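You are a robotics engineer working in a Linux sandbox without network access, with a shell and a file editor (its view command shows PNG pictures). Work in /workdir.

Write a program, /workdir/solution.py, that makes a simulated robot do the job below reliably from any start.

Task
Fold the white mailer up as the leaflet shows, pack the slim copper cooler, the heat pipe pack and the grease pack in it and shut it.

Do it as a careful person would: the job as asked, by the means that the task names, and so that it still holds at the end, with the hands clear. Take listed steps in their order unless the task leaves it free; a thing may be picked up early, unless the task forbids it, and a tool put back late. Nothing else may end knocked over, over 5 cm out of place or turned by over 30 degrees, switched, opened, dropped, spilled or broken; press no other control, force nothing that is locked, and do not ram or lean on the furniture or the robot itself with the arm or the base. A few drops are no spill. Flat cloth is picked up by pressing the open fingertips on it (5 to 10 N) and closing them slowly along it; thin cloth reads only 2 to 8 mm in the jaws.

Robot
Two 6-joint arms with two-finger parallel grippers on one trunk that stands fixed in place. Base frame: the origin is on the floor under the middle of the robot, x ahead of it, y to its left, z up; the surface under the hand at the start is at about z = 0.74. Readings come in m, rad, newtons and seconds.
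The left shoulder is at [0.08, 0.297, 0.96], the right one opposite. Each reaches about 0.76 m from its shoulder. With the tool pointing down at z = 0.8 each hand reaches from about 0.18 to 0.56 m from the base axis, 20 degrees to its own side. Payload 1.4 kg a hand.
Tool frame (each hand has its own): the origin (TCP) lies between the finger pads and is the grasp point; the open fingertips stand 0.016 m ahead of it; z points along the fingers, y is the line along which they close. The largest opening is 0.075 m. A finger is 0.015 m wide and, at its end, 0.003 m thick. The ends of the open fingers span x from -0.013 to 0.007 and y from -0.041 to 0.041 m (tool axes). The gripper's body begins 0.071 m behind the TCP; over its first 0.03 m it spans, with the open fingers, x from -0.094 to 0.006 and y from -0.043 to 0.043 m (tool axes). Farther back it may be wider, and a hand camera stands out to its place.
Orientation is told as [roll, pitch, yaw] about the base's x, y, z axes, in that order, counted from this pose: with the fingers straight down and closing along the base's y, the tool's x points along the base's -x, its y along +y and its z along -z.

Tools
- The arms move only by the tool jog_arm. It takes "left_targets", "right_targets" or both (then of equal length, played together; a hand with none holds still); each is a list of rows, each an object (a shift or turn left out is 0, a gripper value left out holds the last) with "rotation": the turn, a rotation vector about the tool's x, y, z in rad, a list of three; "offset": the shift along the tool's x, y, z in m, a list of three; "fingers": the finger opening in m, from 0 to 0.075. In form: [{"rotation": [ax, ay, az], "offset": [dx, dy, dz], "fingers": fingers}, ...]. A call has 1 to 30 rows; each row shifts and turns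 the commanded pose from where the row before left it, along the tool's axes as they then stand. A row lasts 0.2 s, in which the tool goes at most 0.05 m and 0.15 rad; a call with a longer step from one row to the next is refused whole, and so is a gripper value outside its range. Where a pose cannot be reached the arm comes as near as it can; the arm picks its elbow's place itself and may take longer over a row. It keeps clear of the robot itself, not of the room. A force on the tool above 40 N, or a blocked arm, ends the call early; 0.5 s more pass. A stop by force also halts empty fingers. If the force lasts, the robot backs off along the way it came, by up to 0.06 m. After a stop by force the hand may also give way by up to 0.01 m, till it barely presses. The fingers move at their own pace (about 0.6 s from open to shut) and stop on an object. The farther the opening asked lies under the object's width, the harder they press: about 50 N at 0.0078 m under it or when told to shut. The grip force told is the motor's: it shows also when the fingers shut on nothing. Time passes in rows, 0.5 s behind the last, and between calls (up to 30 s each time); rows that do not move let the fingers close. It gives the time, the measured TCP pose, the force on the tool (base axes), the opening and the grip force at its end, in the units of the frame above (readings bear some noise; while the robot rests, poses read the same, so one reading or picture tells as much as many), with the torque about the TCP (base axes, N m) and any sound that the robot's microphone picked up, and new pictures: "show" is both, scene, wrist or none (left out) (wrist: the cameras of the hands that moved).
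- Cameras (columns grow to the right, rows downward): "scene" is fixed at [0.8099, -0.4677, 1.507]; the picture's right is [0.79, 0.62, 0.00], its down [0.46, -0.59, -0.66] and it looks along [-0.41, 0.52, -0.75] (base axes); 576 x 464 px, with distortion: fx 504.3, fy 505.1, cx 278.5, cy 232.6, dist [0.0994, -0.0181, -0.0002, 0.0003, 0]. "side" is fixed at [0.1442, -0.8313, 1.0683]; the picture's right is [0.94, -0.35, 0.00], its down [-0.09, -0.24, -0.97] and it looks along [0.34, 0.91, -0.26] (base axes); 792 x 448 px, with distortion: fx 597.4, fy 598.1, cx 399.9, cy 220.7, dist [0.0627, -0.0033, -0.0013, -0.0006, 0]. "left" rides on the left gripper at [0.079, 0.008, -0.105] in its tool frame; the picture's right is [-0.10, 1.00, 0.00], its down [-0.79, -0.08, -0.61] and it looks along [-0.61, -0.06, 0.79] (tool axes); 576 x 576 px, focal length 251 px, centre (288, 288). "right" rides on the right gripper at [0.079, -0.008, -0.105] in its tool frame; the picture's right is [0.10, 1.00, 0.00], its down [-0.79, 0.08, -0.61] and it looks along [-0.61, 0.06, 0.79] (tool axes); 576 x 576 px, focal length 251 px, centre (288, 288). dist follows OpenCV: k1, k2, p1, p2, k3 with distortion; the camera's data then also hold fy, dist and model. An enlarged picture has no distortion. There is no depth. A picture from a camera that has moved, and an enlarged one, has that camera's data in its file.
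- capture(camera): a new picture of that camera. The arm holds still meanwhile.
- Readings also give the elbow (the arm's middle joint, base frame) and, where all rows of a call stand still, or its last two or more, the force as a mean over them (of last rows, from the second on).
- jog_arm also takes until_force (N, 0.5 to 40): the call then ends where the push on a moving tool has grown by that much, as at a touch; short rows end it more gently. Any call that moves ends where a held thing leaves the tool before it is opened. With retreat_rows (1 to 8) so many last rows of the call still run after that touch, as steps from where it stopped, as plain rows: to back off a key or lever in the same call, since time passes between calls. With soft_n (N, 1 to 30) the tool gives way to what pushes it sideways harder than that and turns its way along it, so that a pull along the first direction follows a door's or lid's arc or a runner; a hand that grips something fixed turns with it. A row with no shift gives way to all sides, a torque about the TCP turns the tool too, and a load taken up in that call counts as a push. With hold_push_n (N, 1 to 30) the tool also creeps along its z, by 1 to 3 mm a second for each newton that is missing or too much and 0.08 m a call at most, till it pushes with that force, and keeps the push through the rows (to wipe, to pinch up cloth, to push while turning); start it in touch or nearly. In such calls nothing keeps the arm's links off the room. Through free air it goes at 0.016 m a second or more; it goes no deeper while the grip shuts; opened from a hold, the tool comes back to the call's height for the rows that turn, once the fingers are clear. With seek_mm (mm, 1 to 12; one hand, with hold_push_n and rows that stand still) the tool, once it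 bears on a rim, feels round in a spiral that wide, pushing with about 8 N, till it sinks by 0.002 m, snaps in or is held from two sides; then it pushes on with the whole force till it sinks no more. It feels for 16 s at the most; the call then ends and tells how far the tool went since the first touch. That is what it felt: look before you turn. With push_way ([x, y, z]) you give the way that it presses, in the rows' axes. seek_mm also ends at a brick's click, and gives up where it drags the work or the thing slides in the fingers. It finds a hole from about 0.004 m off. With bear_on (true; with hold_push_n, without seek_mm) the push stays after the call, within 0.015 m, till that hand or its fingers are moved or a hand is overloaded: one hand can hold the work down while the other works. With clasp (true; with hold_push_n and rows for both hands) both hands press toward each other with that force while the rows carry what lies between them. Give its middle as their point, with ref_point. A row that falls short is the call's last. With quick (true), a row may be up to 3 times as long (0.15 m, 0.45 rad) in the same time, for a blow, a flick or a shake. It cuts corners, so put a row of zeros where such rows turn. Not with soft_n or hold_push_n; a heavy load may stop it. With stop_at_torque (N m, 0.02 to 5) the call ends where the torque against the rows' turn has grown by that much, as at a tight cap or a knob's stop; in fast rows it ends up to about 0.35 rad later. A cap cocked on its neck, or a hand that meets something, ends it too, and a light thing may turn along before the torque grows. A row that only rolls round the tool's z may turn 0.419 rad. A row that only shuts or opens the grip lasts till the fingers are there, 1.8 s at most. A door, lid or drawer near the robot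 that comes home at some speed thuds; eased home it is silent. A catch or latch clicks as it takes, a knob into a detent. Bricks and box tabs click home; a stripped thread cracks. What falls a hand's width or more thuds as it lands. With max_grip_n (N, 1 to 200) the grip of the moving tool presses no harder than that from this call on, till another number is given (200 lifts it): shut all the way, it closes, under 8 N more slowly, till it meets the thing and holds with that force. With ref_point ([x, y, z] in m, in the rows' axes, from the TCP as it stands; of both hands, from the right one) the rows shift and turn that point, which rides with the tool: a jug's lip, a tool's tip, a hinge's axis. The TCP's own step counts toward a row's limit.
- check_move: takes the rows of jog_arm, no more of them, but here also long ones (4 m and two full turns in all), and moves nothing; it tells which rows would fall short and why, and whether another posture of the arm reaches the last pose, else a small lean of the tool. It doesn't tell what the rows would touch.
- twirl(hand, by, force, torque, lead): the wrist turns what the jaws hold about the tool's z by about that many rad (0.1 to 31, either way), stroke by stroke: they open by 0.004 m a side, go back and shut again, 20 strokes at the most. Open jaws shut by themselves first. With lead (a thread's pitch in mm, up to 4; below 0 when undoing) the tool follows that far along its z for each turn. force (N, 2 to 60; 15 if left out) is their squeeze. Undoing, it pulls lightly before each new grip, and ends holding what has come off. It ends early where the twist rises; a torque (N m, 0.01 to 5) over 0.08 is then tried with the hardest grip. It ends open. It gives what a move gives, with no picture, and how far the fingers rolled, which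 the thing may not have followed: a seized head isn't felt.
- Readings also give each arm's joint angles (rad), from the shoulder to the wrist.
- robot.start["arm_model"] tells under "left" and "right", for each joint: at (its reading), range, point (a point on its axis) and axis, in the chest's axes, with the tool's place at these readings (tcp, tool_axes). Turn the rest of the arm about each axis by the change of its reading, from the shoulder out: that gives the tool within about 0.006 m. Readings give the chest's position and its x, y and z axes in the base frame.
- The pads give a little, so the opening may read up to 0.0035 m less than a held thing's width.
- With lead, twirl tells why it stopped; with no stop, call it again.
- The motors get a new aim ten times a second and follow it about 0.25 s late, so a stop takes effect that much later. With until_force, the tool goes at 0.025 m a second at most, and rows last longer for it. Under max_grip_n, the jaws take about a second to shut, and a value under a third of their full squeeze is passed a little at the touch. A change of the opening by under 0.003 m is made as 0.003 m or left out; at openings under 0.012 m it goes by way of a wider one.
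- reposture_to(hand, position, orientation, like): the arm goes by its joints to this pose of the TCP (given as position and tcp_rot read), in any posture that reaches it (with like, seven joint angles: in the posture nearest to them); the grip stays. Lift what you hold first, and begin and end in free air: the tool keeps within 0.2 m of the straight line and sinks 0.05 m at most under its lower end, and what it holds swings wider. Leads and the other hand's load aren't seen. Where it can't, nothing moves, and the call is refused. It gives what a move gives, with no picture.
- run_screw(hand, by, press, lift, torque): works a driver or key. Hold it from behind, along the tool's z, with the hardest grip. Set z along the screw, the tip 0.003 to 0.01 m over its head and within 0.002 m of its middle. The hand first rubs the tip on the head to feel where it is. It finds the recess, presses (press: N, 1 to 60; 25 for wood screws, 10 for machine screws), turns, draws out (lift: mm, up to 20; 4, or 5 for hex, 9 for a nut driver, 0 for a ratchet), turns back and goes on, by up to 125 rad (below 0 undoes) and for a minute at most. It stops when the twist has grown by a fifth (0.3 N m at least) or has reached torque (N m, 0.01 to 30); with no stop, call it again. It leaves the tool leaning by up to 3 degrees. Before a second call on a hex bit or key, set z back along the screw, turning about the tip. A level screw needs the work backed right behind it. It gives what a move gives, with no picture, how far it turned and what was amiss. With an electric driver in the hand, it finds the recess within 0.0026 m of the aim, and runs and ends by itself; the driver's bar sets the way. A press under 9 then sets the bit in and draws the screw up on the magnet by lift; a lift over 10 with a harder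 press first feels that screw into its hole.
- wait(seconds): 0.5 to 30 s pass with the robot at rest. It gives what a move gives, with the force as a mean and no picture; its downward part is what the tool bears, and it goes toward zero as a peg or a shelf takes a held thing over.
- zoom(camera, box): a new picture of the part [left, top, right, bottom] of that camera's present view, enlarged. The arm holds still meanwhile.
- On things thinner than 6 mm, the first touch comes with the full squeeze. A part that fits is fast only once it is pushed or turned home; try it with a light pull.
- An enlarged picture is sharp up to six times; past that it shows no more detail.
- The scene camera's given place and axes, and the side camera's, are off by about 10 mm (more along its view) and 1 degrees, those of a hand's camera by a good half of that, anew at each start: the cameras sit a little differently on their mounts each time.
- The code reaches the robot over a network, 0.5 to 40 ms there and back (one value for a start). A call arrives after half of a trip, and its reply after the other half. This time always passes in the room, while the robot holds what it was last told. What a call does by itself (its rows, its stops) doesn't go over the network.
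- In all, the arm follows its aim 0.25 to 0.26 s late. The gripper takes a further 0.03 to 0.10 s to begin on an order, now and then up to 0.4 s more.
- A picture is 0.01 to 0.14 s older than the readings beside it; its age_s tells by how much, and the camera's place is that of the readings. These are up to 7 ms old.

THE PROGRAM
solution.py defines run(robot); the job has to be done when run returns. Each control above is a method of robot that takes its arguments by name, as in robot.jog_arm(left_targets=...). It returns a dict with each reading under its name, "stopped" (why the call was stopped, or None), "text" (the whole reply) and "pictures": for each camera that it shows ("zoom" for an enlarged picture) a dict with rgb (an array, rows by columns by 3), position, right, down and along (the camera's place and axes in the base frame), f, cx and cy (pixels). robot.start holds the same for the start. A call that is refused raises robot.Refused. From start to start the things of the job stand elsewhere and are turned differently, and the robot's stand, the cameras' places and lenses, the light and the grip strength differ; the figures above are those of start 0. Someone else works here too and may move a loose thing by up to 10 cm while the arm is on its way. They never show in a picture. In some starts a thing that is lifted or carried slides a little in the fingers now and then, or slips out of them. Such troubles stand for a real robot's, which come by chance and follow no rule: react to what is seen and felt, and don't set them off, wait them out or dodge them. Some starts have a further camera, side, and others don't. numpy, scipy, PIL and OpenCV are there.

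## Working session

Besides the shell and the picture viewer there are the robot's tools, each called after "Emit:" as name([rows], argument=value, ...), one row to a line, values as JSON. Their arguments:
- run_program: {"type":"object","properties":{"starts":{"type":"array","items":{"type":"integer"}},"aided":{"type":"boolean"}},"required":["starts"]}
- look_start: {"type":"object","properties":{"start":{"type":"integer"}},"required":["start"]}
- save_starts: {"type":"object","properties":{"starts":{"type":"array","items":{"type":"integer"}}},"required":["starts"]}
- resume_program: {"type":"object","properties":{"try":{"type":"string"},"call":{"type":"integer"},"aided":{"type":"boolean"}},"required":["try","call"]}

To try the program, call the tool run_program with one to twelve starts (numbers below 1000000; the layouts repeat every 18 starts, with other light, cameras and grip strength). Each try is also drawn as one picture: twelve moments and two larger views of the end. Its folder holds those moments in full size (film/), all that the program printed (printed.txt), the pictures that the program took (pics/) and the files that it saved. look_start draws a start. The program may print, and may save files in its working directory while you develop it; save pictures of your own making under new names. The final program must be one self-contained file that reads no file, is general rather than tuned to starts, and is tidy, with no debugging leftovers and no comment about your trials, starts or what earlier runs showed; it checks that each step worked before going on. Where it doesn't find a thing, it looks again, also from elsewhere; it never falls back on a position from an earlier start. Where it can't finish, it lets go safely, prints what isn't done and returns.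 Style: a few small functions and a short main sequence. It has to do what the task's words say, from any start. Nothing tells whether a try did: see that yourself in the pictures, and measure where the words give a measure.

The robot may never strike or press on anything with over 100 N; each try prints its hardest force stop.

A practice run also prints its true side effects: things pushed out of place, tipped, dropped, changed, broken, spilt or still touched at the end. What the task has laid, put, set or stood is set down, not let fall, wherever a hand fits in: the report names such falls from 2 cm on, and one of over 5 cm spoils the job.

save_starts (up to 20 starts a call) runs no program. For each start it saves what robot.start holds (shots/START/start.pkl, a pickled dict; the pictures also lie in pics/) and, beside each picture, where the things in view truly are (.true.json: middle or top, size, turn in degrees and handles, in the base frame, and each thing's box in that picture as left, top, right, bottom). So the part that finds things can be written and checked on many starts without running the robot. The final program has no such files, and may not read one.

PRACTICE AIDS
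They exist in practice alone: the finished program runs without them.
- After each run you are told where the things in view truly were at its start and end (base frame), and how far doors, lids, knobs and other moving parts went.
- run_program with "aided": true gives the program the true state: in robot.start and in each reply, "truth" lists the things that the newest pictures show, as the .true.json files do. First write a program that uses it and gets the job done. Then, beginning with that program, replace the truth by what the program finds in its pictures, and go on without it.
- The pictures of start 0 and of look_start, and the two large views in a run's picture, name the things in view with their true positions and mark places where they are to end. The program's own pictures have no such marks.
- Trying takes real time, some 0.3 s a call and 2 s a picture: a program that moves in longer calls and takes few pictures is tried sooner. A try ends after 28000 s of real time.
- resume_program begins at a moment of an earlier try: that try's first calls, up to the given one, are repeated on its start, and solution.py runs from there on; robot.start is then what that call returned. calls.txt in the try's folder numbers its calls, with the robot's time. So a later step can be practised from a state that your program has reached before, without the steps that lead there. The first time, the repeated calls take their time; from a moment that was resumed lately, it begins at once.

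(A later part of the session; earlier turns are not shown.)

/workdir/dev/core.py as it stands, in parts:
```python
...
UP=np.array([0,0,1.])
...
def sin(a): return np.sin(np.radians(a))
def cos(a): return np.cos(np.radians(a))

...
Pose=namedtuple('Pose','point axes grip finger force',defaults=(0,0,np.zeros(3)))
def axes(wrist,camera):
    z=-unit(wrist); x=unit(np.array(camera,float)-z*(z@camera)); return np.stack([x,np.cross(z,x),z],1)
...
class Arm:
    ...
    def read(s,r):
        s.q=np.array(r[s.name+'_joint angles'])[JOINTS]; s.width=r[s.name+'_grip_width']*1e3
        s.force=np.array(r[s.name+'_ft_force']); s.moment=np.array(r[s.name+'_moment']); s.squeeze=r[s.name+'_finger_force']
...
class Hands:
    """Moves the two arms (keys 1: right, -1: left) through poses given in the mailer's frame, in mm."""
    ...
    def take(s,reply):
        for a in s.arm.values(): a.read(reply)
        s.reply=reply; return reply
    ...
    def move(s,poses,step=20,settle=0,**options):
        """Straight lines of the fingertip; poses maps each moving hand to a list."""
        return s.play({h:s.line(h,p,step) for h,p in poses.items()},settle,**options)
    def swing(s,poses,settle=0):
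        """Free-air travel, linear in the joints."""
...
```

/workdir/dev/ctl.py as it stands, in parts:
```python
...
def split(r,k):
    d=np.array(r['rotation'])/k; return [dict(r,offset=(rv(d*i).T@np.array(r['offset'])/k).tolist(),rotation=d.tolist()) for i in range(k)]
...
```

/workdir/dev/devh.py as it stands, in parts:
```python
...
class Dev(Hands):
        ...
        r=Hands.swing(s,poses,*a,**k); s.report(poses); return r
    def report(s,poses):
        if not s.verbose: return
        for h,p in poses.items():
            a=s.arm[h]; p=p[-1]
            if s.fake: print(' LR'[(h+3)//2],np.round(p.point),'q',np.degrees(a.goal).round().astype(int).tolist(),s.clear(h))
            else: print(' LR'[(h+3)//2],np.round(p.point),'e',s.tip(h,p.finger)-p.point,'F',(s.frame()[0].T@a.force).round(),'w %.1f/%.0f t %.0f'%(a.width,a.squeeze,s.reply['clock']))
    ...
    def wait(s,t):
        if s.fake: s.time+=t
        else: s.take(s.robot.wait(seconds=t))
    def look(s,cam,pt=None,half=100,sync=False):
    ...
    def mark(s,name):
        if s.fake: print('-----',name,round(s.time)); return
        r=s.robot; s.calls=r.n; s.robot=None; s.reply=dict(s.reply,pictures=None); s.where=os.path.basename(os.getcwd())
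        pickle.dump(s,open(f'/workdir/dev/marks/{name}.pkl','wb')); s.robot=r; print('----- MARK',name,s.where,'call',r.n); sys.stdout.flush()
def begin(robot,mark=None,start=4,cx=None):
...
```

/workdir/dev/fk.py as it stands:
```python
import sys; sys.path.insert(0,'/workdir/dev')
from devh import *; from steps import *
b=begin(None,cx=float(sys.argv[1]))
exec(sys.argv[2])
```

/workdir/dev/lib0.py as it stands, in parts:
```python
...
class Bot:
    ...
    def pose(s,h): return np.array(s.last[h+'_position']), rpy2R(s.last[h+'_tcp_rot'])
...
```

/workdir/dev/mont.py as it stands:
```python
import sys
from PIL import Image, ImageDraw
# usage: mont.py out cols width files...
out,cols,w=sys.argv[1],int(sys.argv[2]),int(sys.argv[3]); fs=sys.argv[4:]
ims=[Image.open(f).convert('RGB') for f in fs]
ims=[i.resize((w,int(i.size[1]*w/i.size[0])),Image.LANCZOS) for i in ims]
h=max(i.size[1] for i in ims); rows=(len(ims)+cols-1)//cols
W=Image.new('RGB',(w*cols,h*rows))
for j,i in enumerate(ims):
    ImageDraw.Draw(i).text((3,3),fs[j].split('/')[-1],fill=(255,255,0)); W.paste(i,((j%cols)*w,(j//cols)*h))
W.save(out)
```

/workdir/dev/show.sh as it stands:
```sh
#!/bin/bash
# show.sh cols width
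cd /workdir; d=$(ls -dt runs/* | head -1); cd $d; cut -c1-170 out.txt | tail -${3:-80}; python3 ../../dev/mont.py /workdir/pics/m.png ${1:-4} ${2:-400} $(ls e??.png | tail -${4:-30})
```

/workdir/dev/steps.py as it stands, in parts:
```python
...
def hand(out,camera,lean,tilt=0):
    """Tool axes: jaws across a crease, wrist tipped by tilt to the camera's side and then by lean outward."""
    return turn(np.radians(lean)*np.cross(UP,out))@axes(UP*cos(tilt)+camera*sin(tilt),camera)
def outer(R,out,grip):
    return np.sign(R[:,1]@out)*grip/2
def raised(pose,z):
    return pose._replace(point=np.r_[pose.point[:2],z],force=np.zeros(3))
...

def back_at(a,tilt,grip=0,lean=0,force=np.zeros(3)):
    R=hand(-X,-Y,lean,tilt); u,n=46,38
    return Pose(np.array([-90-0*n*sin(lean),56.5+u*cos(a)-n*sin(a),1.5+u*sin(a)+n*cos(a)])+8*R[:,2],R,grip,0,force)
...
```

```bash
cd /workdir; python3 - <<'E'
s=open('dev/steps.py').read()
s=s[:s.index('def back_at(')]
s+='''def on_back_ear(h,a,slant,grip=0,press=0):
    """A pinch on a back ear with the back wall at angle a; slant is the tool's angle to the wall's normal."""
    u,n=np.interp(slant,[-20,50],[36,32]),np.interp(slant,[-20,50],[30,28])
    return Pose(np.array([h*90,56.5+u*cos(a)-n*sin(a),1.5+u*sin(a)+n*cos(a)]),hand(h*X,-Y,0,a-slant),grip,0,-press*UP)
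def drawn_back(pose,by):
    return pose._replace(point=pose.point-by*pose.axes[:,2],force=np.zeros(3))
def back_wall(b):
    held=None; V=np.array([0,80,50])
    for h,a0,a1,slant in((-1,0,28,-18),(1,28,60,16),(-1,60,86,47)):
        start=on_back_ear(h,a0,slant,26); above=drawn_back(start,45)
        if not held: b.swing({h:[raised(above,130)],-h:[raised(drawn_back(on_back_ear(-h,28,16,26),45),130)]})
        b.move({h:[above]},settle=1); b.move({h:[start]},12,settle=1)
        b.move({h:[start._replace(grip=0)]*3}); b.look('side',V,120)
        if held: b.move({-h:[held._replace(grip=26)]*3+[drawn_back(held,50)._replace(grip=26)],h:[on_back_ear(h,a0,slant,0,4)]})
        b.angle['back']=a1
        b.move({h:[on_back_ear(h,a,slant,0,4) for a in np.linspace(a0,a1,5)]},10); held=on_back_ear(h,a1,slant); b.look('side',V,120)
    b.keep=on_back_ear(h,a1,slant,0,8); b.move({h:[b.keep]}); b.look('side',V,120,True)
'''
open('dev/steps.py','w').write(s)
E
for c in 355 385; do python3 dev/fk.py $c "$(cat dev/pre.txt); back_wall(b)"; done
```

```text
L [-90.  78. 130.] q [30, 26, 93, 42, 99, 30] 
R [ 90.  64. 130.] q [32, 32, 83, 52, 97, 33] 
L [-90.  78.  74.] q [30, 31, 100, 31, 99, 30] 
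L [-90.  92.  31.] q [29, 37, 99, 24, 99, 29] 
L [-90.  92.  31.] q [29, 37, 99, 24, 99, 29] be-:-1(f-1 t0)
L [-90.  74.  45.] q [38, 23, 133, -19, 117, 30] F:0(cam) fe-:1(cam) be-:-1(f-1 t0)
R [90. 64. 87.] q [32, 35, 89, 44, 97, 33] 
R [90. 73. 43.] q [32, 40, 90, 36, 97, 33] 
R [90. 73. 43.] q [32, 40, 90, 36, 97, 33] be+:-1(f+1 t0)
L [-90.  38.  80.] q [42, 12, 137, -10, 119, 34] 
R [90. 73. 43.] q [32, 40, 90, 36, 97, 33] be+:-1(f+1 t0)
R [90. 48. 45.] q [44, 23, 129, -10, 119, 36] be+:-1(f+1 t0)
L [-90.  38.  87.] q [32, 26, 102, 37, 97, 32] 
L [-90.  48.  43.] q [31, 33, 104, 29, 97, 32] L:3(f-1 t68) w-:3(f+1 t68)
L [-90.  48.  43.] q [31, 33, 104, 29, 97, 32] L:3(f-1 t68) be-:-1(f-1 t0) w-:3(f+1 t68)
R [90. 14. 81.] q [48, 13, 132, -1, 122, 41] 
L [-90.  48.  43.] q [31, 33, 104, 29, 97, 32] L:3(f-1 t68) be-:-1(f-1 t0) w-:3(f+1 t68)
L [-90.  31.  36.] q [41, 20, 135, -10, 115, 35] L:3(f-1 t68) be-:-1(f-1 t0) w-:3(f+1 t68)
L [-90.  31.  36.] q [41, 20, 135, -10, 115, 35] L:3(f-1 t68) be-:-1(f-1 t0) w-:3(f+1 t68)
L [-90.  78. 130.] q [28, 32, 84, 44, 99, 28] 
R [ 90.  64. 130.] q [30, 38, 74, 55, 96, 31] 
L [-90.  78.  74.] q [28, 36, 91, 33, 99, 28] 
L [-90.  92.  31.] q [27, 42, 91, 27, 99, 27] 
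L [-90.  92.  31.] q [27, 42, 91, 27, 99, 27] be-:-1(f-1 t0)
L [-90.  74.  45.] q [35, 27, 127, -18, 115, 27] F:0(cam) fe-:1(cam) be-:-1(f-1 t0)
R [90. 64. 87.] q [30, 40, 80, 47, 96, 31] 
R [90. 73. 43.] q [30, 46, 81, 40, 96, 31] 
R [90. 73. 43.] q [30, 46, 81, 40, 96, 31] be+:-1(f+1 t0)
L [-90.  38.  80.] q [39, 16, 132, -11, 117, 30] 
R [90. 73. 43.] q [30, 46, 81, 40, 96, 31] be+:-1(f+1 t0)
R [90. 48. 45.] q [40, 27, 124, -10, 117, 33] be+:-1(f+1 t0)
L [-90.  38.  87.] q [29, 31, 95, 39, 97, 30] 
L [-90.  48.  43.] q [29, 37, 96, 32, 97, 29] L:3(f-1 t68) w-:3(f+1 t68)
L [-90.  48.  43.] q [29, 37, 96, 32, 97, 29] L:3(f-1 t68) be-:-1(f-1 t0) w-:3(f+1 t68)
R [90. 14. 81.] q [44, 16, 128, -2, 120, 37] 
L [-90.  48.  43.] q [29, 37, 96, 32, 97, 29] L:3(f-1 t68) be-:-1(f-1 t0) w-:3(f+1 t68)
L [-90.  31.  36.] q [37, 24, 129, -10, 113, 32] L:3(f-1 t68) be-:-1(f-1 t0) w-:3(f+1 t68)
L [-90.  31.  36.] q [37, 24, 129, -10, 113, 32] L:3(f-1 t68) be-:-1(f-1 t0) w-:3(f+1 t68)
```

```bash
cd /workdir; sed -i 's/for h,a0,a1,slant in((-1,0,28,-18),(1,28,60,16),(-1,60,86,47))/for h,a0,a1,slant in((-1,0,28,-9),(1,28,60,20),(-1,60,86,44))/; s/on_back_ear(-h,28,16,26)/on_back_ear(-h,28,20,26)/' dev/steps.py
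python3 dev/fk.py 385 "$(cat dev/pre.txt)
for h,a0,a1,slant in((-1,0,28,-9),(1,28,60,20),(-1,60,86,44)):
  for a in np.linspace(a0,a1,5):
    b.angle['back']=a; b.swing({h:[on_back_ear(h,a,slant,26 if a in(a0,a1) else 3)]})
"
cat > solution.py <<'E'
import sys; sys.path.insert(0,'/workdir/dev')
from devh import *; from steps import *
def run(robot):
    b=begin(robot,'fe2')
    back_wall(b); b.mark('bw')
E
```

```text
L [-90.  92.  31.] q [25, 50, 77, 42, 94, 26] 
L [-90.  88.  35.] q [27, 43, 89, 31, 98, 27] be-:-1(f-1 t12)
L [-90.  84.  39.] q [29, 37, 99, 20, 101, 28] be-:-1(f-1 t12)
L [-90.  79.  42.] q [31, 32, 109, 9, 105, 28] be-:-1(f-1 t12)
L [-90.  74.  44.] q [33, 28, 118, -3, 109, 28] F:2(cam) fe-:5(cam)
R [90. 73. 43.] q [29, 49, 75, 46, 94, 30] 
R [90. 67. 45.] q [31, 41, 89, 34, 99, 32] be+:-1(f+1 t16)
R [90. 61. 46.] q [34, 35, 101, 21, 103, 33] be+:-1(f+1 t16)
R [90. 55. 46.] q [36, 30, 111, 9, 109, 33] be+:-1(f+1 t16)
R [90. 48. 45.] q [39, 27, 120, -4, 114, 34] 
L [-90.  48.  44.] q [29, 35, 100, 28, 98, 30] 
L [-90.  44.  42.] q [31, 31, 109, 17, 102, 31] be-:-1(f-1 t24)
L [-90.  39.  41.] q [33, 27, 117, 7, 106, 31] be-:-1(f-1 t16)
L [-90.  35.  38.] q [36, 24, 125, -3, 110, 32] be-:-1(f-1 t16)
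L [-90.  31.  36.] q [38, 23, 132, -15, 115, 32] 
```

Emit:
resume_program(try="044_start4", call=232, aided=true)

```text
start 4: the program ran to its end; ended at 255 s after 51 calls; force stops 0; side effects: parcel left back ear is still touched; picture: runs/047_start4/film.png
truly, at the start (base frame, m): white mailer middle [0.359, 0.013, 0.741], turned -90.0 degrees; slim copper cooler middle [0.464, 0.322, 0.748], turned 128.0 degrees; white mailer inside top [0.363, 0.013, 0.743], turned -90.0 degrees; heat pipe pack middle [0.448, -0.297, 0.748], turned -32.0 degrees; grease pack middle [0.633, 0.233, 0.748], turned -173.0 degrees; white mailer right outer wall middle [0.358, -0.115, 0.741], turned to -0.0 degrees (shut 90.0, open 0.0); white mailer right front ear middle [0.269, -0.101, 0.741], turned to -0.0 degrees (shut 90.0, open 0.0); white mailer right wall top middle [0.358, -0.152, 0.741], turned to 0.0 degrees (shut 90.0, open 0.0); white mailer right inner wall middle [0.358, -0.189, 0.741], turned to 0.0 degrees (shut 90.0, open 0.0); white mailer right back ear middle [0.448, -0.103, 0.741], turned to 0.0 degrees (shut 90.0, open 0.0); white mailer front wall middle [0.269, 0.014, 0.741], turned to 0.0 degrees (shut 90.0, open 0.0); white mailer back wall middle [0.45, 0.012, 0.741], turned to -0.0 degrees (shut 90.0, open 0.0); white mailer right lid wing middle [0.538, -0.096, 0.741], turned to 0.0 degrees (shut 90.0, open 0.0); white mailer left front ear middle [0.271, 0.129, 0.741], turned to -0.0 degrees (shut 90.0, open 0.0); white mailer lid middle [0.539, 0.011, 0.741], turned to -0.0 degrees (shut 90.0, open 0.0); white mailer left outer wall middle [0.361, 0.14, 0.741], turned to -0.0 degrees (shut 90.0, open 0.0)
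truly, at the end (base frame, m): white mailer middle [0.363, 0.014, 0.741], turned -88.0 degrees; slim copper cooler middle [0.464, 0.322, 0.748], turned 128.0 degrees; white mailer inside top [0.367, 0.014, 0.743], turned -88.0 degrees; heat pipe pack middle [0.448, -0.297, 0.748], turned -32.0 degrees; grease pack middle [0.633, 0.233, 0.748], turned -173.0 degrees; white mailer left back ear middle [0.393, 0.105, 0.776], turned to 90.0 degrees (shut 90.0, open 0.0); white mailer left front ear middle [0.322, 0.104, 0.778], turned to 85.5 degrees (shut 90.0, open 0.0); white mailer left outer wall middle [0.358, 0.141, 0.742], turned to 0.4 degrees (shut 90.0, open 0.0); white mailer right lid wing middle [0.432, -0.091, 0.864], turned to 0.1 degrees (shut 90.0, open 0.0); white mailer right back ear middle [0.4, -0.075, 0.776], turned to 89.3 degrees (shut 90.0, open 0.0); white mailer right front ear middle [0.329, -0.079, 0.778], turned to 86.1 degrees (shut 90.0, open 0.0); white mailer left wall top middle [0.357, 0.179, 0.742], turned to -0.8 degrees (shut 90.0, open 0.0); white mailer left lid wing middle [0.424, 0.124, 0.864], turned to 0.2 degrees (shut 90.0, open 0.0); white mailer back wall middle [0.422, 0.016, 0.776], turned to 86.0 degrees (shut 90.0, open 0.0); white mailer right outer wall middle [0.368, -0.113, 0.742], turned to 0.2 degrees (shut 90.0, open 0.0); white mailer lid middle [0.428, 0.016, 0.864], turned to -0.0 degrees (shut 90.0, open 0.0)
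truly, parts that move: white mailer right outer wall turns from 90 (shut) to 0 (open) degrees: -0 at the start, -0 to 0.3 on the way, 0.2 at the end; white mailer right front ear turns from 90 (shut) to 0 (open) degrees: -0 at the start, -0 to 86.1 on the way, 86.1 at the end; white mailer right wall top turns from 90 (shut) to 0 (open) degrees: 0 at the start, -1 to 0 on the way, -1 at the end; white mailer right inner wall turns from 90 (shut) to 0 (open) degrees: 0 at the start, 0 to 8.3 on the way, 8.3 at the end; white mailer right back ear turns from 90 (shut) to 0 (open) degrees: 0 at the start, 0 to 91.7 on the way, 89.3 at the end; white mailer front wall turns from 90 (shut) to 0 (open) degrees: 0 at the start, 0 to 79 on the way, 79 at the end; white mailer back wall turns from 90 (shut) to 0 (open) degrees: -0 at the start, -0 to 86 on the way, 86 at the end; white mailer right lid wing turns from 90 (shut) to 0 (open) degrees: 0 at the start, 0 to 0.1 on the way, 0.1 at the end
```

```bash
cd /workdir; dev/show.sh 4 400
```

```text
L [-90.  85. 130.] e [-0.4 -2.8  0.6] F [-6. -9. -2.] w 26.0/0 t 223
R [ 90.  66. 130.] e [ 2.8 -0.3 -0.3] F [  5. -10.  -2.] w 26.0/0 t 223
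L [-90.  85.  76.] e [-1.7 -0.1 -0.5] F [-3. -6. -0.] w 26.0/0 t 225
L [-90.  92.  31.] e [-2.   0.8  0.7] F [-3. -6.  2.] w 26.0/0 t 227
L [-90.  92.  31.] e [-1.4  0.  -0.1] F [2. 1. 4.] w 2.1/58 t 229
  >> e01 be-=90 | ([0.362, 0.014, 0.742], -88.0, 0)
L [-90.  74.  44.] e [-0.2 -3.3  0.3] F [3. 3. 6.] w 2.1/58 t 232
  >> e02 B=28 | ([0.362, 0.013, 0.741], -88.0, 0)
R [90. 66. 87.] e [ 1.8 -0.6 -0.4] F [  5. -10.  -1.] w 26.0/0 t 234
R [90. 73. 43.] e [ 1.4 -2.2 -2.9] F [  4. -10.   1.] w 26.0/0 t 236
R [90. 73. 43.] e [ 1.3 -1.9 -2.7] F [-3.  2.  5.] w 2.1/58 t 237
  >> e03 be+=90 | ([0.362, 0.013, 0.741], -88.0, 0)
L [-90.  44.  84.] e [-1.1  0.2 -0.2] F [ 4.  6. -2.] w 26.0/0 t 239
R [90. 73. 43.] e [ 1.1 -2.1 -3.5] F [-4.  3.  9.] w 2.1/58 t 239
R [90. 48. 45.] e [ 1.1 -4.2 -3.2] F [-3.  4.  3.] w 2.1/58 t 243
  >> e04 B=60 | ([0.363, 0.013, 0.742], -89.0, 0)
L [-90.  36.  87.] e [ 0.1 -0.9 -0.2] F [-4. -8. -0.] w 26.0/0 t 245
L [-90.  48.  44.] e [-2.9 -1.5 -3.4] F [-5. -7.  2.] w 26.0/0 t 247
L [-90.  48.  44.] e [-0.3 -1.6 -3.2] F [2. 1. 5.] w 2.1/58 t 249
  >> e05  | ([0.363, 0.013, 0.741], -89.0, 0)
R [90. 16. 83.] e [ 2.9 -0.6  0.1] F [-4.  6. -2.] w 26.0/0 t 251
L [-90.  48.  44.] e [-0.4 -2.8 -3.8] F [3. 1. 7.] w 2.1/58 t 251
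L [-90.  31.  36.] e [-2.  -4.3 -3.5] F [ 4.  5. -1.] w 2.1/58 t 254
  >> e06 B=86 | ([0.363, 0.014, 0.741], -88.0, 0)
L [-90.  31.  36.] e [-1.  -6.7 -6.1] F [-0.  0. 11.] w 2.1/58 t 255
  >> e07  | ([0.363, 0.014, 0.741], -88.0, 0)
----- MARK bw 047_start4 call 283
```

View /workdir/pics/m.png

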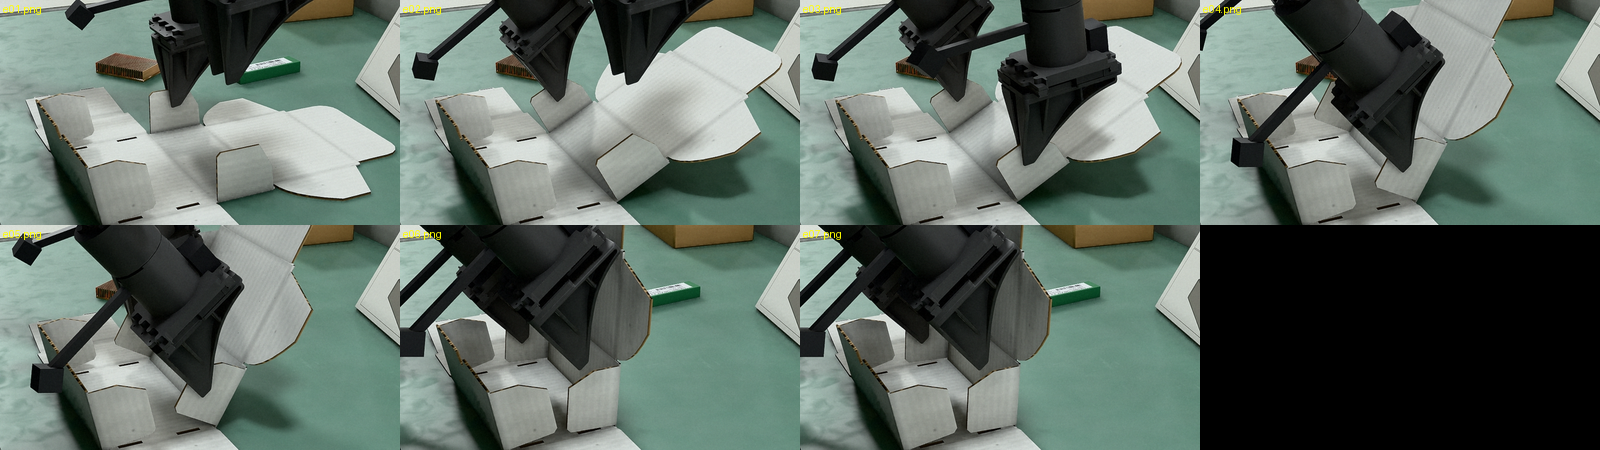

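```bash
cd /workdir; cat >> dev/steps.py <<'E'

def rolling(h,x,z,lean,grip,fx=0,fz=0):
    R=hand(h*X,-Y,lean,np.interp(z,[5,60],[12,22]) if x>150 else 22)
    return Pose(np.array([h*x,-5,z]),R,grip,-outer(R,h*X,grip),np.array([h*fx,0,fz]))
def side_roll(b,h):
    V=np.array([h*120,0,60]); A=b.angle
    def up(a):
        r=np.interp(a,[0,20,60,100],[135,131,126,121])
        return rolling(h,93.3+r*cos(a),3.5+r*sin(a),np.interp(a,[0,40],[50,44]),round(np.interp(a,[55,95],[0,70])),-0.9*sin(a),0.9*cos(a))
    def over(a): return rolling(h,93.3-52*sin(a),71+52*cos(a),np.interp(a,[20,90],[44,40]),70,-2.1*cos(a),-2.1*sin(a))
    def down(a):
        lean=np.interp(a,[0,30,60,90],[40,22,8,0]); x=86.4-45*cos(a)-1.5*sin(a)
        return rolling(h,x,69.5-45*sin(a)+1.5*cos(a),lean,round((94.8-x)/cos(lean)),0,-2.4*cos(a))
    start=rolling(h,250,3.5,50,0)
    b.move({h:[raised(start,70)]},30); b.move({h:[raised(start,10)]},settle=1); b.move({h:[start,rolling(h,228,3.5,50,0)]},8); b.look('side',V,130)
    for u,v in((0,30),(30,60),(60,98)):
        A['outer',h]=v-8; b.move({h:[up(a) for a in np.linspace(u,v,6)[1:]]},14); b.look('side',V,130)
    for u,v in((8,50),(50,90)):
        A['top',h]=v-10; b.move({h:[over(a) for a in np.linspace(u,v,5)[1:]]},10); b.look('side',V,130)
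    for u,v in((0,30),(30,60),(60,90)):
        A['top',h]=90; A['inner',h]=v; b.move({h:[down(a) for a in np.linspace(u,v,5)[1:]]},10); b.look('side',V,130)
    b.move({h:[down(90)._replace(grip=0)]*4}); print(b.fake or b.reply['text'][-300:]); b.look('side',V,130)
    free=down(90)._replace(grip=26); b.move({h:[free]*3+[drawn_back(free,70)]}); b.look('side',V,130,True)
E
echo "b.angle['back']=86" >> dev/pre.txt
python3 dev/fk.py 360 "$(cat dev/pre.txt)
b.swing({-1:[on_back_ear(-1,86,44,3)],1:[drawn_back(on_back_ear(1,60,20,26),50)]}); side_roll(b,1)"
cat > solution.py <<'E'
import sys; sys.path.insert(0,'/workdir/dev')
from devh import *; from steps import *
def run(robot):
    b=begin(robot,'bw')
    b.move({1:[raised(drawn_back(on_back_ear(1,60,20,26),50),110)]})
    side_roll(b,1); b.mark('r1')
E
```

```text
L [-90.  31.  36.] q [41, 21, 137, -15, 117, 34] be-:-1(f-1 t16)
R [90. 16. 83.] q [46, 14, 128, 5, 118, 40] 
R [250.  -5.  70.] q [-15, 26, 127, 24, 39, -8] 
R [250.  -5.  10.] q [-15, 38, 128, 11, 39, -8] 
R [228.  -5.   4.] q [-11, 39, 130, 3, 40, -1] i+:-1(f+1 t8) TABLE:25
R [206.  -5.  68.] q [-5, 15, 145, -9, 47, 16] i+:5(f-1 t12)
R [156.  -5. 113.] q [6, 4, 144, -5, 54, 28] i+:-1(f-1 t4)
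R [ 76.  -5. 124.] q [18, 9, 144, -16, 61, 40] i+:-1(f+1 t12)
R [ 53.  -5. 104.] q [24, 14, 143, -20, 66, 43] i+:-1(f+1 t0)
R [41. -5. 71.] q [27, 21, 142, -27, 69, 44] fe+:-1(f-1 t0) o+:-1(f-1 t0) i+:6(f+1 t12) w+:6(f+1 t72)
R [47. -5. 48.] q [34, 20, 132, -6, 86, 42] L:5(f+1 t72) fe+:-1(f-1 t0) o+:-1(f-1 t0) i+:-1(f+1 t0) w+:4(f-1 t72)
R [63. -5. 31.] q [40, 24, 124, 7, 98, 41] L:4(f+1 t72) fe+:-0(f-1 t0) o+:0(f-1 t0) t+:6(f-1 t48) i+:-1(f+1 t0) w+:4(f-1 t72)
R [85. -5. 24.] q [41, 27, 120, 14, 105, 41] L:4(f+1 t72) fe+:-0(f-1 t20) be+:2(f+1 t24) o+:0(f-1 t48) t+:0(f+1 t48) i+:0(f+1 t0) w+:4(f+1 t72)
R [85. -5. 24.] q [41, 27, 120, 14, 105, 41] L:4(f+1 t72) fe+:-1(f-1 t4) be+:0(f+1 t24) o+:-1(f-1 t24) t+:-1(f+1 t48) i+:-1(f+1 t4) w+:4(f+1 t72)
True
R [ 85. -31.  89.] q [44, 14, 119, 28, 106, 44] 
```

```bash
cd /workdir; sed -i 's/np.interp(z,\[5,60\],\[12,22\]) if x>150 else 22)/np.interp(z,[5,60],[12,24]) if x>150 else 24)/; s/Pose(np.array(\[h\*x,-5,z\]),R,grip/Pose(np.array([h*x,-8,z]),R,grip/' dev/steps.py
```

```text
(no output)
```

Emit:
resume_program(try="047_start4", call=283, aided=true)

```text
start 4: the program ran to its end; ended at 283 s after 41 calls; force stops 0; side effects: parcel left back ear is still touched; parcel right inner is still touched; picture: runs/048_start4/film.png
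truly, at the start (base frame, m): white mailer middle [0.359, 0.013, 0.741], turned -90.0 degrees; slim copper cooler middle [0.464, 0.322, 0.748], turned 128.0 degrees; white mailer inside top [0.363, 0.013, 0.743], turned -90.0 degrees; heat pipe pack middle [0.448, -0.297, 0.748], turned -32.0 degrees; grease pack middle [0.633, 0.233, 0.748], turned -173.0 degrees; white mailer right outer wall middle [0.358, -0.115, 0.741], turned to -0.0 degrees (shut 90.0, open 0.0); white mailer right front ear middle [0.269, -0.101, 0.741], turned to -0.0 degrees (shut 90.0, open 0.0); white mailer right wall top middle [0.358, -0.152, 0.741], turned to 0.0 degrees (shut 90.0, open 0.0); white mailer right inner wall middle [0.358, -0.189, 0.741], turned to 0.0 degrees (shut 90.0, open 0.0); white mailer right back ear middle [0.448, -0.103, 0.741], turned to 0.0 degrees (shut 90.0, open 0.0); white mailer front wall middle [0.269, 0.014, 0.741], turned to 0.0 degrees (shut 90.0, open 0.0); white mailer back wall middle [0.45, 0.012, 0.741], turned to -0.0 degrees (shut 90.0, open 0.0); white mailer right lid wing middle [0.538, -0.096, 0.741], turned to 0.0 degrees (shut 90.0, open 0.0); white mailer left front ear middle [0.271, 0.129, 0.741], turned to -0.0 degrees (shut 90.0, open 0.0); white mailer lid middle [0.539, 0.011, 0.741], turned to -0.0 degrees (shut 90.0, open 0.0); white mailer left outer wall middle [0.361, 0.14, 0.741], turned to -0.0 degrees (shut 90.0, open 0.0)
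truly, at the end (base frame, m): white mailer middle [0.36, 0.015, 0.743], turned -90.0 degrees; slim copper cooler middle [0.464, 0.322, 0.748], turned 128.0 degrees; white mailer inside top [0.364, 0.015, 0.744], turned -90.0 degrees; heat pipe pack middle [0.448, -0.297, 0.748], turned -32.0 degrees; grease pack middle [0.633, 0.233, 0.748], turned -173.0 degrees; white mailer left back ear middle [0.394, 0.104, 0.776], turned to 93.1 degrees (shut 90.0, open 0.0); white mailer right inner wall middle [0.359, -0.079, 0.819], turned to 68.2 degrees (shut 90.0, open 0.0); white mailer left front ear middle [0.324, 0.108, 0.778], turned to 85.4 degrees (shut 90.0, open 0.0); white mailer right wall top middle [0.359, -0.112, 0.807], turned to 36.7 degrees (shut 90.0, open 0.0); white mailer left outer wall middle [0.361, 0.143, 0.742], turned to 0.9 degrees (shut 90.0, open 0.0); white mailer right front ear middle [0.323, -0.076, 0.78], turned to 86.2 degrees (shut 90.0, open 0.0); white mailer right outer wall middle [0.359, -0.095, 0.774], turned to 59.2 degrees (shut 90.0, open 0.0); white mailer left wall top middle [0.361, 0.18, 0.742], turned to -0.8 degrees (shut 90.0, open 0.0); white mailer right back ear middle [0.393, -0.075, 0.778], turned to 89.8 degrees (shut 90.0, open 0.0); white mailer left lid wing middle [0.424, 0.124, 0.864], turned to 0.2 degrees (shut 90.0, open 0.0); white mailer back wall middle [0.419, 0.015, 0.777], turned to 86.5 degrees (shut 90.0, open 0.0)
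truly, parts that move: white mailer right outer wall turns from 90 (shut) to 0 (open) degrees: -0 at the start, -0 to 90.4 on the way, 59.2 at the end; white mailer right front ear turns from 90 (shut) to 0 (open) degrees: -0 at the start, -0 to 91.8 on the way, 86.2 at the end; white mailer right wall top turns from 90 (shut) to 0 (open) degrees: 0 at the start, -1 to 69.1 on the way, 36.7 at the end; white mailer right inner wall turns from 90 (shut) to 0 (open) degrees: 0 at the start, 0 to 117.2 on the way, 68.2 at the end; white mailer right back ear turns from 90 (shut) to 0 (open) degrees: 0 at the start, 0 to 91.7 on the way, 89.8 at the end; white mailer front wall turns from 90 (shut) to 0 (open) degrees: 0 at the start, 0 to 79.5 on the way, 79.5 at the end; white mailer back wall turns from 90 (shut) to 0 (open) degrees: -0 at the start, -0 to 86.6 on the way, 86.5 at the end; white mailer right lid wing turns from 90 (shut) to 0 (open) degrees: 0 at the start, 0 to 0.1 on the way, 0.1 at the end
```

```bash
cd /workdir; dev/show.sh 4 400
```

```text
R [ 90.  16. 110.] e [2.3 0.8 1.4] F [ 1.  1. -4.] w 26.0/0 t 256
R [250.  -8.  70.] e [ 2.1  0.4 -1.9] F [-4. -6.  2.] w 0.0/44 t 258
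R [250.  -8.  10.] e [1.6 3.3 0.2] F [ 0. -0. -2.] w 0.0/44 t 261
R [228.  -8.   4.] e [ 1.6 -2.6 -0.5] F [ 6.  5. -4.] w 0.0/44 t 262
  >> e01 i+=10 | ([0.363, 0.014, 0.741], -88.0, 0)
R [206.  -8.  68.] e [ 0.7 -7.4 -2.3] F [ 3.  6. -4.] w 0.0/44 t 264
  >> e02 be-=91 i+=22 o+=17 t+=8 | ([0.361, 0.015, 0.742], -89.0, 0)
R [156.  -8. 113.] e [ 0.5 -1.9  0.6] F [ 3.  0. -3.] w 10.1/0 t 266
  >> e03 i+=24 o+=48 t+=10 | ([0.363, 0.015, 0.741], -88.0, 0)
R [ 76.  -8. 124.] e [ 0.1 -4.7 -2.4] F [ 2. -2.  5.] w 69.9/0 t 268
  >> e04 fe+=89 i+=22 o+=87 t+=8 | ([0.363, 0.015, 0.741], -88.0, 0)
R [ 53.  -8. 104.] e [ 0.2 -5.1 -2.2] F [ 5. -6.  5.] w 70.1/1 t 270
  >> e05 fe+=90 i+=33 o+=90 t+=23 | ([0.363, 0.015, 0.741], -88.0, 0)
R [41. -8. 71.] e [ 2.1 -4.1 -3.5] F [ 4. -4.  6.] w 70.1/0 t 272
  >> e06 F=79 fe+=92 i+=50 t+=49 | ([0.363, 0.015, 0.741], -88.0, 0)
R [47. -8. 48.] e [ 0.9 -3.9 -2.9] F [ 3. -5.  2.] w 50.3/0 t 274
  >> e07 i+=59 o+=89 t+=69 | ([0.362, 0.016, 0.741], -89.0, 0)
R [63. -8. 31.] e [-1.1 -4.4 -1.5] F [ 5. -6.  3.] w 31.7/1 t 276
  >> e08 fe+=89 i+=87 t+=66 | ([0.362, 0.017, 0.741], -89.0, 0)
   STOPPED stopped in row 5 (right hand): the held thing left the tool; the commanded pose is now the measured one
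R [85. -8. 24.] e [-2.7 -1.9  2. ] F [-0. -0.  1.] w 11.2/8 t 278
  >> e09 fe+=90 i+=114 o+=90 t+=62 | ([0.363, 0.016, 0.741], -88.0, 0)
R [85. -8. 24.] e [-0.2 -0.8  0.8] F [ 3. -4.  7.] w 8.4/47 t 280
inger_force: 47.0
right_joint angles: [0.724, 0.454, 0.0, 2.114, 0.194, 1.827, 0.667]
right_elbow: [0.1618, -0.21, 1.197]
right joints allow a turn about the tool's z of: [1.396, -0.349]
chest position: [-0.0001, -0.0001, 0.9599]
chest axes: [[1.0, 0.0, 0.0001], [0.0, 1.0, 0.0], [-0.0001, 0.0, 1.0]]
  >> e10 i+=117 | ([0.363, 0.016, 0.742], -88.0, 0)
R [ 85. -36.  88.] e [ 1.5  0.8 -1.3] F [ 1.  1. -3.] w 26.4/0 t 283
  >> e11 be-=93 fe+=86 i+=68 o+=59 t+=37 | ([0.36, 0.015, 0.743], -90.0, 1)
----- MARK r1 048_start4 call 324
```

View /workdir/pics/m.png

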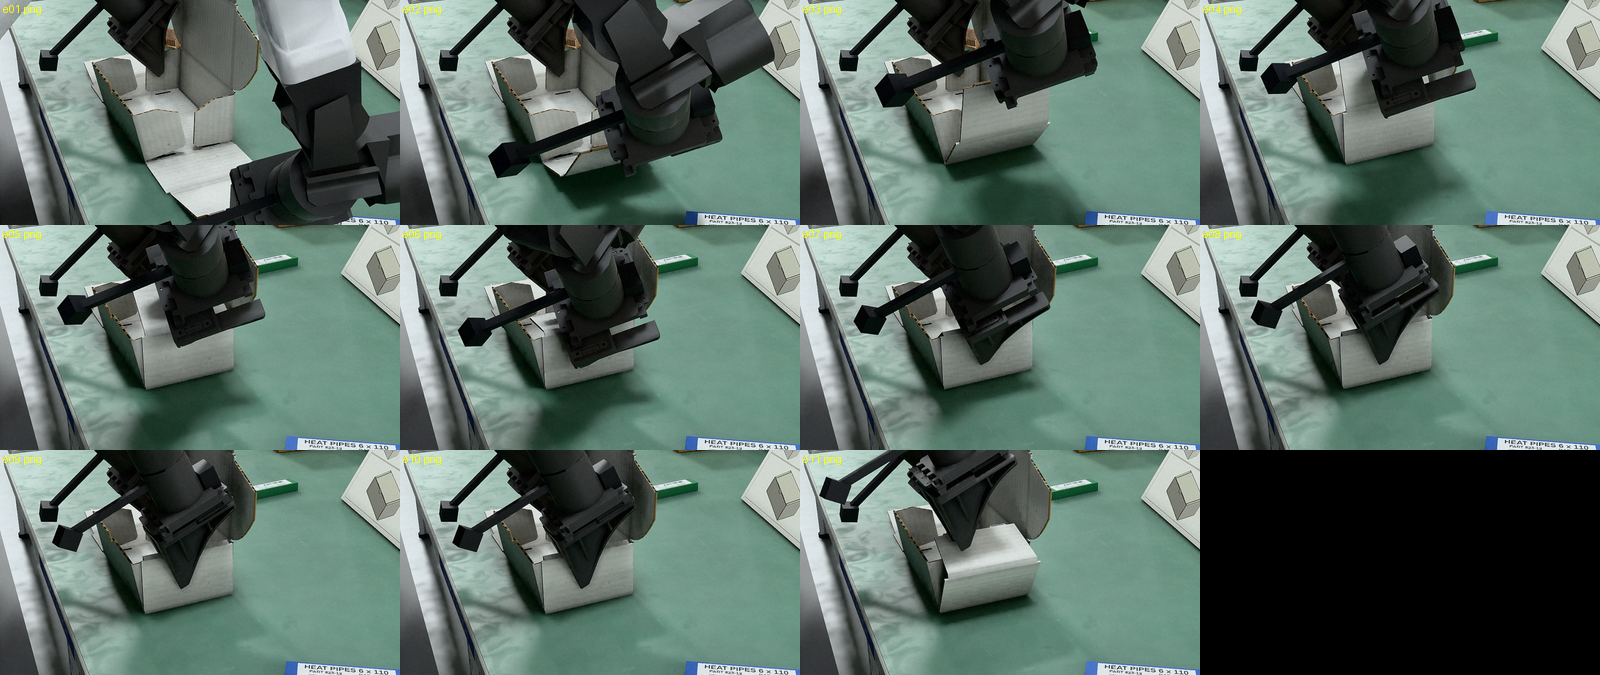

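```bash
cd /workdir; tail -22 runs/048_start4/calls.txt | cut -c1-160; python3 - <<'E'
import pickle
c,pic,T,q,pl=pickle.load(open('runs/048_start4/e10.pkl','rb'))
for t in T:
    if 'right' in t['name'] and ('inner' in t['name'] or 'top' in t['name'] or 'outer' in t['name']): print(t)
E
```

```text
303 268.3 s zoom
304 268.5 s check_move
305 270.0 s jog_arm
306 270.0 s zoom
307 270.2 s check_move
308 271.7 s jog_arm
309 271.7 s zoom
310 271.9 s check_move
311 274.2 s jog_arm
312 274.2 s zoom
313 274.5 s check_move
314 276.0 s jog_arm
315 276.0 s zoom
316 276.2 s check_move
317 278.5 s jog_arm
318 278.5 s zoom
319 278.7 s check_move
320 280.2 s jog_arm
321 280.2 s zoom
322 280.4 s check_move
323 282.8 s jog_arm
324 282.8 s zoom
{'name': 'white mailer right inner wall', 'centre': [0.365, -0.071, 0.779], 'handles': [[0.365, -0.071, 0.753]], 'moves': 'turns', 'axis': [-1.0, -0.03, 0.0], 'pivot': [0.365, -0.071, 0.813], 'now': 117.2, 'shut_open': [90.0, 0.0]}
{'name': 'white mailer right outer wall', 'centre': [0.366, -0.077, 0.776], 'moves': 'turns', 'axis': [-1.0, -0.03, 0.0], 'pivot': [0.366, -0.077, 0.741], 'now': 90.3, 'shut_open': [90.0, 0.0]}
{'name': 'white mailer right wall top', 'centre': [0.366, -0.073, 0.811], 'moves': 'turns', 'axis': [-1.0, -0.03, 0.0], 'pivot': [0.366, -0.077, 0.81], 'now': 62.6, 'shut_open': [90.0, 0.0]}
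```

```bash
cd /workdir; python3 - <<'E'
s=open('dev/steps.py').read()
i=s.index("    for u,v in((0,30),(30,60),(60,90)):\n        A['top',h]=90")
s=s[:i]+'''    for u,v in((0,30),(30,60)):
        A['top',h]=90; A['inner',h]=v; b.move({h:[down(a) for a in np.linspace(u,v,5)[1:]]},10); b.look('side',V,130)
    b.mark('r0'); seat(b,h)
def seat(b,h):
    V=np.array([h*90,0,50])
    at=lambda z,lean,grip,fz=0:rolling(h,94.8-max(grip,9.5)*cos(lean),z,lean,grip,0,fz)
    b.move({h:[at(24,4,22),at(20,0,15)]},6); b.look('side',V,70)
    b.move({h:[at(20,0,11)]*2},6); b.look('side',V,70)
    b.move({h:[at(20,0,8)]*2},6); b.look('side',V,70)
    for f in(6,12,18,24):
        b.move({h:[at(17,0,8,-f)]},6); b.look('side',V,70)
    b.move({h:[at(17,0,8)]},6); b.look('side',V,70)
    free=at(17,0,0)._replace(grip=26,finger=0); b.move({h:[free]*3}); b.look('side',V,130,True)
'''
open('dev/steps.py','w').write(s)
s=open('dev/devh.py').read()
s=s.replace("    def report(s,poses):","    def take(s,r):\n        for l in r['text'].split('\\n'):\n            if any(w in l.lower() for w in('sound','click','thud','heard')): print('   SOUND',l[:120])\n        return Hands.take(s,r)\n    def report(s,poses):")
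open('dev/devh.py','w').write(s)
E
sed -i "s/b.mark('r1')/None/" solution.py
```

```text
(no output)
```

Emit:
resume_program(try="047_start4", call=283, aided=true)

```text
start 4: the program crashed; ended at 285 s after 51 calls; force stops 0; side effects: parcel left back ear is still touched; parcel right side is still touched; parcel right inner is still touched; picture: runs/049_start4/film.png
truly, at the start (base frame, m): white mailer middle [0.359, 0.013, 0.741], turned -90.0 degrees; slim copper cooler middle [0.464, 0.322, 0.748], turned 128.0 degrees; white mailer inside top [0.363, 0.013, 0.743], turned -90.0 degrees; heat pipe pack middle [0.448, -0.297, 0.748], turned -32.0 degrees; grease pack middle [0.633, 0.233, 0.748], turned -173.0 degrees; white mailer right outer wall middle [0.358, -0.115, 0.741], turned to -0.0 degrees (shut 90.0, open 0.0); white mailer right front ear middle [0.269, -0.101, 0.741], turned to -0.0 degrees (shut 90.0, open 0.0); white mailer right wall top middle [0.358, -0.152, 0.741], turned to 0.0 degrees (shut 90.0, open 0.0); white mailer right inner wall middle [0.358, -0.189, 0.741], turned to 0.0 degrees (shut 90.0, open 0.0); white mailer right back ear middle [0.448, -0.103, 0.741], turned to 0.0 degrees (shut 90.0, open 0.0); white mailer front wall middle [0.269, 0.014, 0.741], turned to 0.0 degrees (shut 90.0, open 0.0); white mailer back wall middle [0.45, 0.012, 0.741], turned to -0.0 degrees (shut 90.0, open 0.0); white mailer right lid wing middle [0.538, -0.096, 0.741], turned to 0.0 degrees (shut 90.0, open 0.0); white mailer left front ear middle [0.271, 0.129, 0.741], turned to -0.0 degrees (shut 90.0, open 0.0); white mailer lid middle [0.539, 0.011, 0.741], turned to -0.0 degrees (shut 90.0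, open 0.0); white mailer left outer wall middle [0.361, 0.14, 0.741], turned to -0.0 degrees (shut 90.0, open 0.0)
truly, at the end (base frame, m): white mailer middle [0.363, 0.017, 0.742], turned -89.0 degrees; slim copper cooler middle [0.464, 0.322, 0.748], turned 128.0 degrees; heat pipe pack middle [0.448, -0.297, 0.748], turned -32.0 degrees; grease pack middle [0.633, 0.233, 0.748], turned -173.0 degrees; white mailer right inner wall middle [0.365, -0.07, 0.779], turned to 117.9 degrees (shut 90.0, open 0.0); white mailer right outer wall middle [0.365, -0.076, 0.776], turned to 90.3 degrees (shut 90.0, open 0.0); white mailer left back ear middle [0.394, 0.107, 0.776], turned to 91.5 degrees (shut 90.0, open 0.0); white mailer right front ear middle [0.329, -0.074, 0.778], turned to 89.9 degrees (shut 90.0, open 0.0); white mailer right wall top middle [0.365, -0.073, 0.811], turned to 61.8 degrees (shut 90.0, open 0.0); white mailer right back ear middle [0.398, -0.072, 0.776], turned to 89.8 degrees (shut 90.0, open 0.0); white mailer left front ear middle [0.324, 0.108, 0.778], turned to 85.4 degrees (shut 90.0, open 0.0); white mailer left outer wall middle [0.36, 0.145, 0.742], turned to 0.2 degrees (shut 90.0, open 0.0); white mailer left wall top middle [0.359, 0.182, 0.742], turned to -0.8 degrees (shut 90.0, open 0.0); white mailer left lid wing middle [0.424, 0.126, 0.864], turned to 0.2 degrees (shut 90.0, open 0.0); white mailer back wall middle [0.421, 0.019, 0.776], turned to 86.7 degrees (shut 90.0, open 0.0); white mailer front wall middle [0.301, 0.016, 0.775], turned to 81.2 degrees (shut 90.0, open 0.0)
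truly, parts that move: white mailer right outer wall turns from 90 (shut) to 0 (open) degrees: -0 at the start, -0 to 90.4 on the way, 90.3 at the end; white mailer right front ear turns from 90 (shut) to 0 (open) degrees: -0 at the start, -0 to 94.8 on the way, 89.9 at the end; white mailer right wall top turns from 90 (shut) to 0 (open) degrees: 0 at the start, -1 to 69.8 on the way, 61.8 at the end; white mailer right inner wall turns from 90 (shut) to 0 (open) degrees: 0 at the start, 0 to 118 on the way, 117.9 at the end; white mailer right back ear turns from 90 (shut) to 0 (open) degrees: 0 at the start, 0 to 90.4 on the way, 89.8 at the end; white mailer front wall turns from 90 (shut) to 0 (open) degrees: 0 at the start, 0 to 81.2 on the way, 81.2 at the end; white mailer back wall turns from 90 (shut) to 0 (open) degrees: -0 at the start, -0 to 86.7 on the way, 86.7 at the end; white mailer right lid wing turns from 90 (shut) to 0 (open) degrees: 0 at the start, 0 to 0.1 on the way, 0.1 at the end
Traceback (most recent call last):
  File "solution.py", line 6, in run
    side_roll(b,1); None
    ~~~~~~~~~^^^^^
  File "/workdir/dev/steps.py", line 120, in side_roll
    b.mark('r0'); seat(b,h)
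                  ~~~~^^^^^
  File "/workdir/dev/steps.py", line 128, in seat
    b.move({h:[at(17,0,8,-f)]},6); b.look('side',V,70)
    ~~~~~~^^^^^^^^^^^^^^^^^^^^^^^
  File "/workdir/dev/devh.py", line 43, in move
    r=Hands.move(s,poses,*a,**k); s.report(poses); return r
  File "/workdir/dev/core.py", line 157, in move
    return s.play({h:s.line(h,p,step) for h,p in poses.items()},settle,**options)
           ~~~~~~^^^^^^^^^^^^^^^^^^^^^^^^^^^^^^^^^^^^^^^^^^^^^^^^^^^^^^^^^^^^^^^^
  File "/workdir/dev/devh.py", line 73, in play
    if not s.fake: return Hands.play(s,paths,settle,**o)
                          ~~~~~~~~~~^^^^^^^^^^^^^^^^^^^^
  File "/workdir/dev/core.py", line 136, in play
    done=s.send({h:s.arm[h].rows(path+path[-1:]*(n-len(path))) for h,path in paths.items()},**options)
  File "/workdir/dev/core.py", line 128, in send
    if 'every row' not in text: raise Trouble(text[:200])
                                ^^^^^^^^^^^^^^^^^^^^^^^^^
core.Trouble: right hand would fall short: row 1 (row 1: the arm would meet the robot's body; short by 0.024 m and 0.07 rad; no clear posture reaches the last pose from here; it does with the tool turned by [-0.192
```

```bash
cd /workdir; dev/show.sh 4 400 26 8
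```

```text
R [156.  -8. 113.] e [ 0.  -1.4  0.5] F [ 2.  1. -4.] w 10.1/0 t 266
  >> e03 i+=24 o+=48 t+=10 | ([0.363, 0.014, 0.742], -88.0, 0)
R [ 76.  -8. 124.] e [ 1.  -5.4 -3.3] F [ 3. -2.  5.] w 69.9/0 t 268
  >> e04 fe+=89 i+=22 o+=87 t+=8 | ([0.363, 0.014, 0.741], -88.0, 0)
R [ 53.  -8. 104.] e [ 0.  -5.8 -2.6] F [ 5. -6.  5.] w 70.1/1 t 270
  >> e05 fe+=90 i+=33 o+=90 t+=24 | ([0.363, 0.014, 0.741], -88.0, 0)
R [41. -8. 71.] e [ 1.9 -5.3 -3.1] F [ 4. -4.  6.] w 70.1/0 t 272
  >> e06 F=79 fe+=92 i+=47 t+=51 | ([0.363, 0.015, 0.741], -88.0, 0)
R [47. -8. 48.] e [ 0.8 -3.7 -2. ] F [ 3. -5.  3.] w 51.5/0 t 274
  >> e07 fe+=95 i+=55 t+=70 | ([0.363, 0.016, 0.741], -88.0, 0)
R [63. -8. 31.] e [-1.1 -4.5 -0.6] F [ 5. -6.  4.] w 31.4/1 t 276
  >> e08 fe+=89 i+=87 o+=89 t+=66 | ([0.362, 0.017, 0.741], -89.0, 0)
----- MARK r0 049_start4 call 315
   STOPPED stopped in row 4 (right hand): the held thing left the tool; the commanded pose is now the measured one
R [80. -8. 20.] e [-2.5 -2.2  6.9] F [-2.  1.  2.] w 16.9/4 t 278
  >> e09 i+=109 t+=62 | ([0.363, 0.017, 0.741], -89.0, 0)
R [84. -8. 20.] e [-1.9 -2.4  5.4] F [ 1. -2. 11.] w 11.2/8 t 280
  >> e10 fe+=90 i+=114 o+=90 | ([0.363, 0.017, 0.742], -89.0, 0)
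R [85. -8. 20.] e [-0.8 -2.4  5. ] F [ 2. -3. 10.] w 8.4/51 t 281
  >> e11 i+=118 | ([0.363, 0.017, 0.742], -89.0, 0)
R [85. -8. 17.] e [-1.6 -3.4  6.6] F [ 1. -2. 19.] w 8.4/51 t 282
  >> e12  | ([0.363, 0.017, 0.742], -89.0, 0)
R [85. -8. 17.] e [-0.2 -6.6  4. ] F [-1. -2. 26.] w 8.4/51 t 283
  >> e13  | ([0.363, 0.017, 0.742], -89.0, 0)
R [85. -8. 17.] e [ 1.1 -9.7 -0.5] F [-0. -3. 30.] w 8.4/51 t 284
  >> e14  | ([0.363, 0.017, 0.742], -89.0, 0)
```

```bash
cd /workdir; cat > solution.py <<'E'
import sys; sys.path.insert(0,'/workdir/dev')
from devh import *; from steps import *
def run(robot):
    b=begin(robot,'r0'); h=1
    V=np.array([h*90,0,50])
    at=lambda z,lean,grip,fz=0:rolling(h,94.8-max(grip,9.5)*cos(lean),z,lean,grip,0,fz)
    b.move({h:[at(26,4,22),at(24,0,17)]},6); b.move({h:[at(24,0,17)]},6); b.look('side',V,70)
    b.move({h:[at(24,0,0)]*6},6,max_grip_n=12); b.look('side',V,70)
    b.wait(2)
    for f in(0,6,12,17):
        b.move({h:[at(17,0,0,-f)]},6); b.look('side',V,70)
    b.move({h:[at(17,0,0)]},6); b.look('side',V,70)
    free=at(17,0,0)._replace(grip=26,finger=0); b.move({h:[free]*3}); b.look('side',V,130,True)
E
```

```text
(no output)
```

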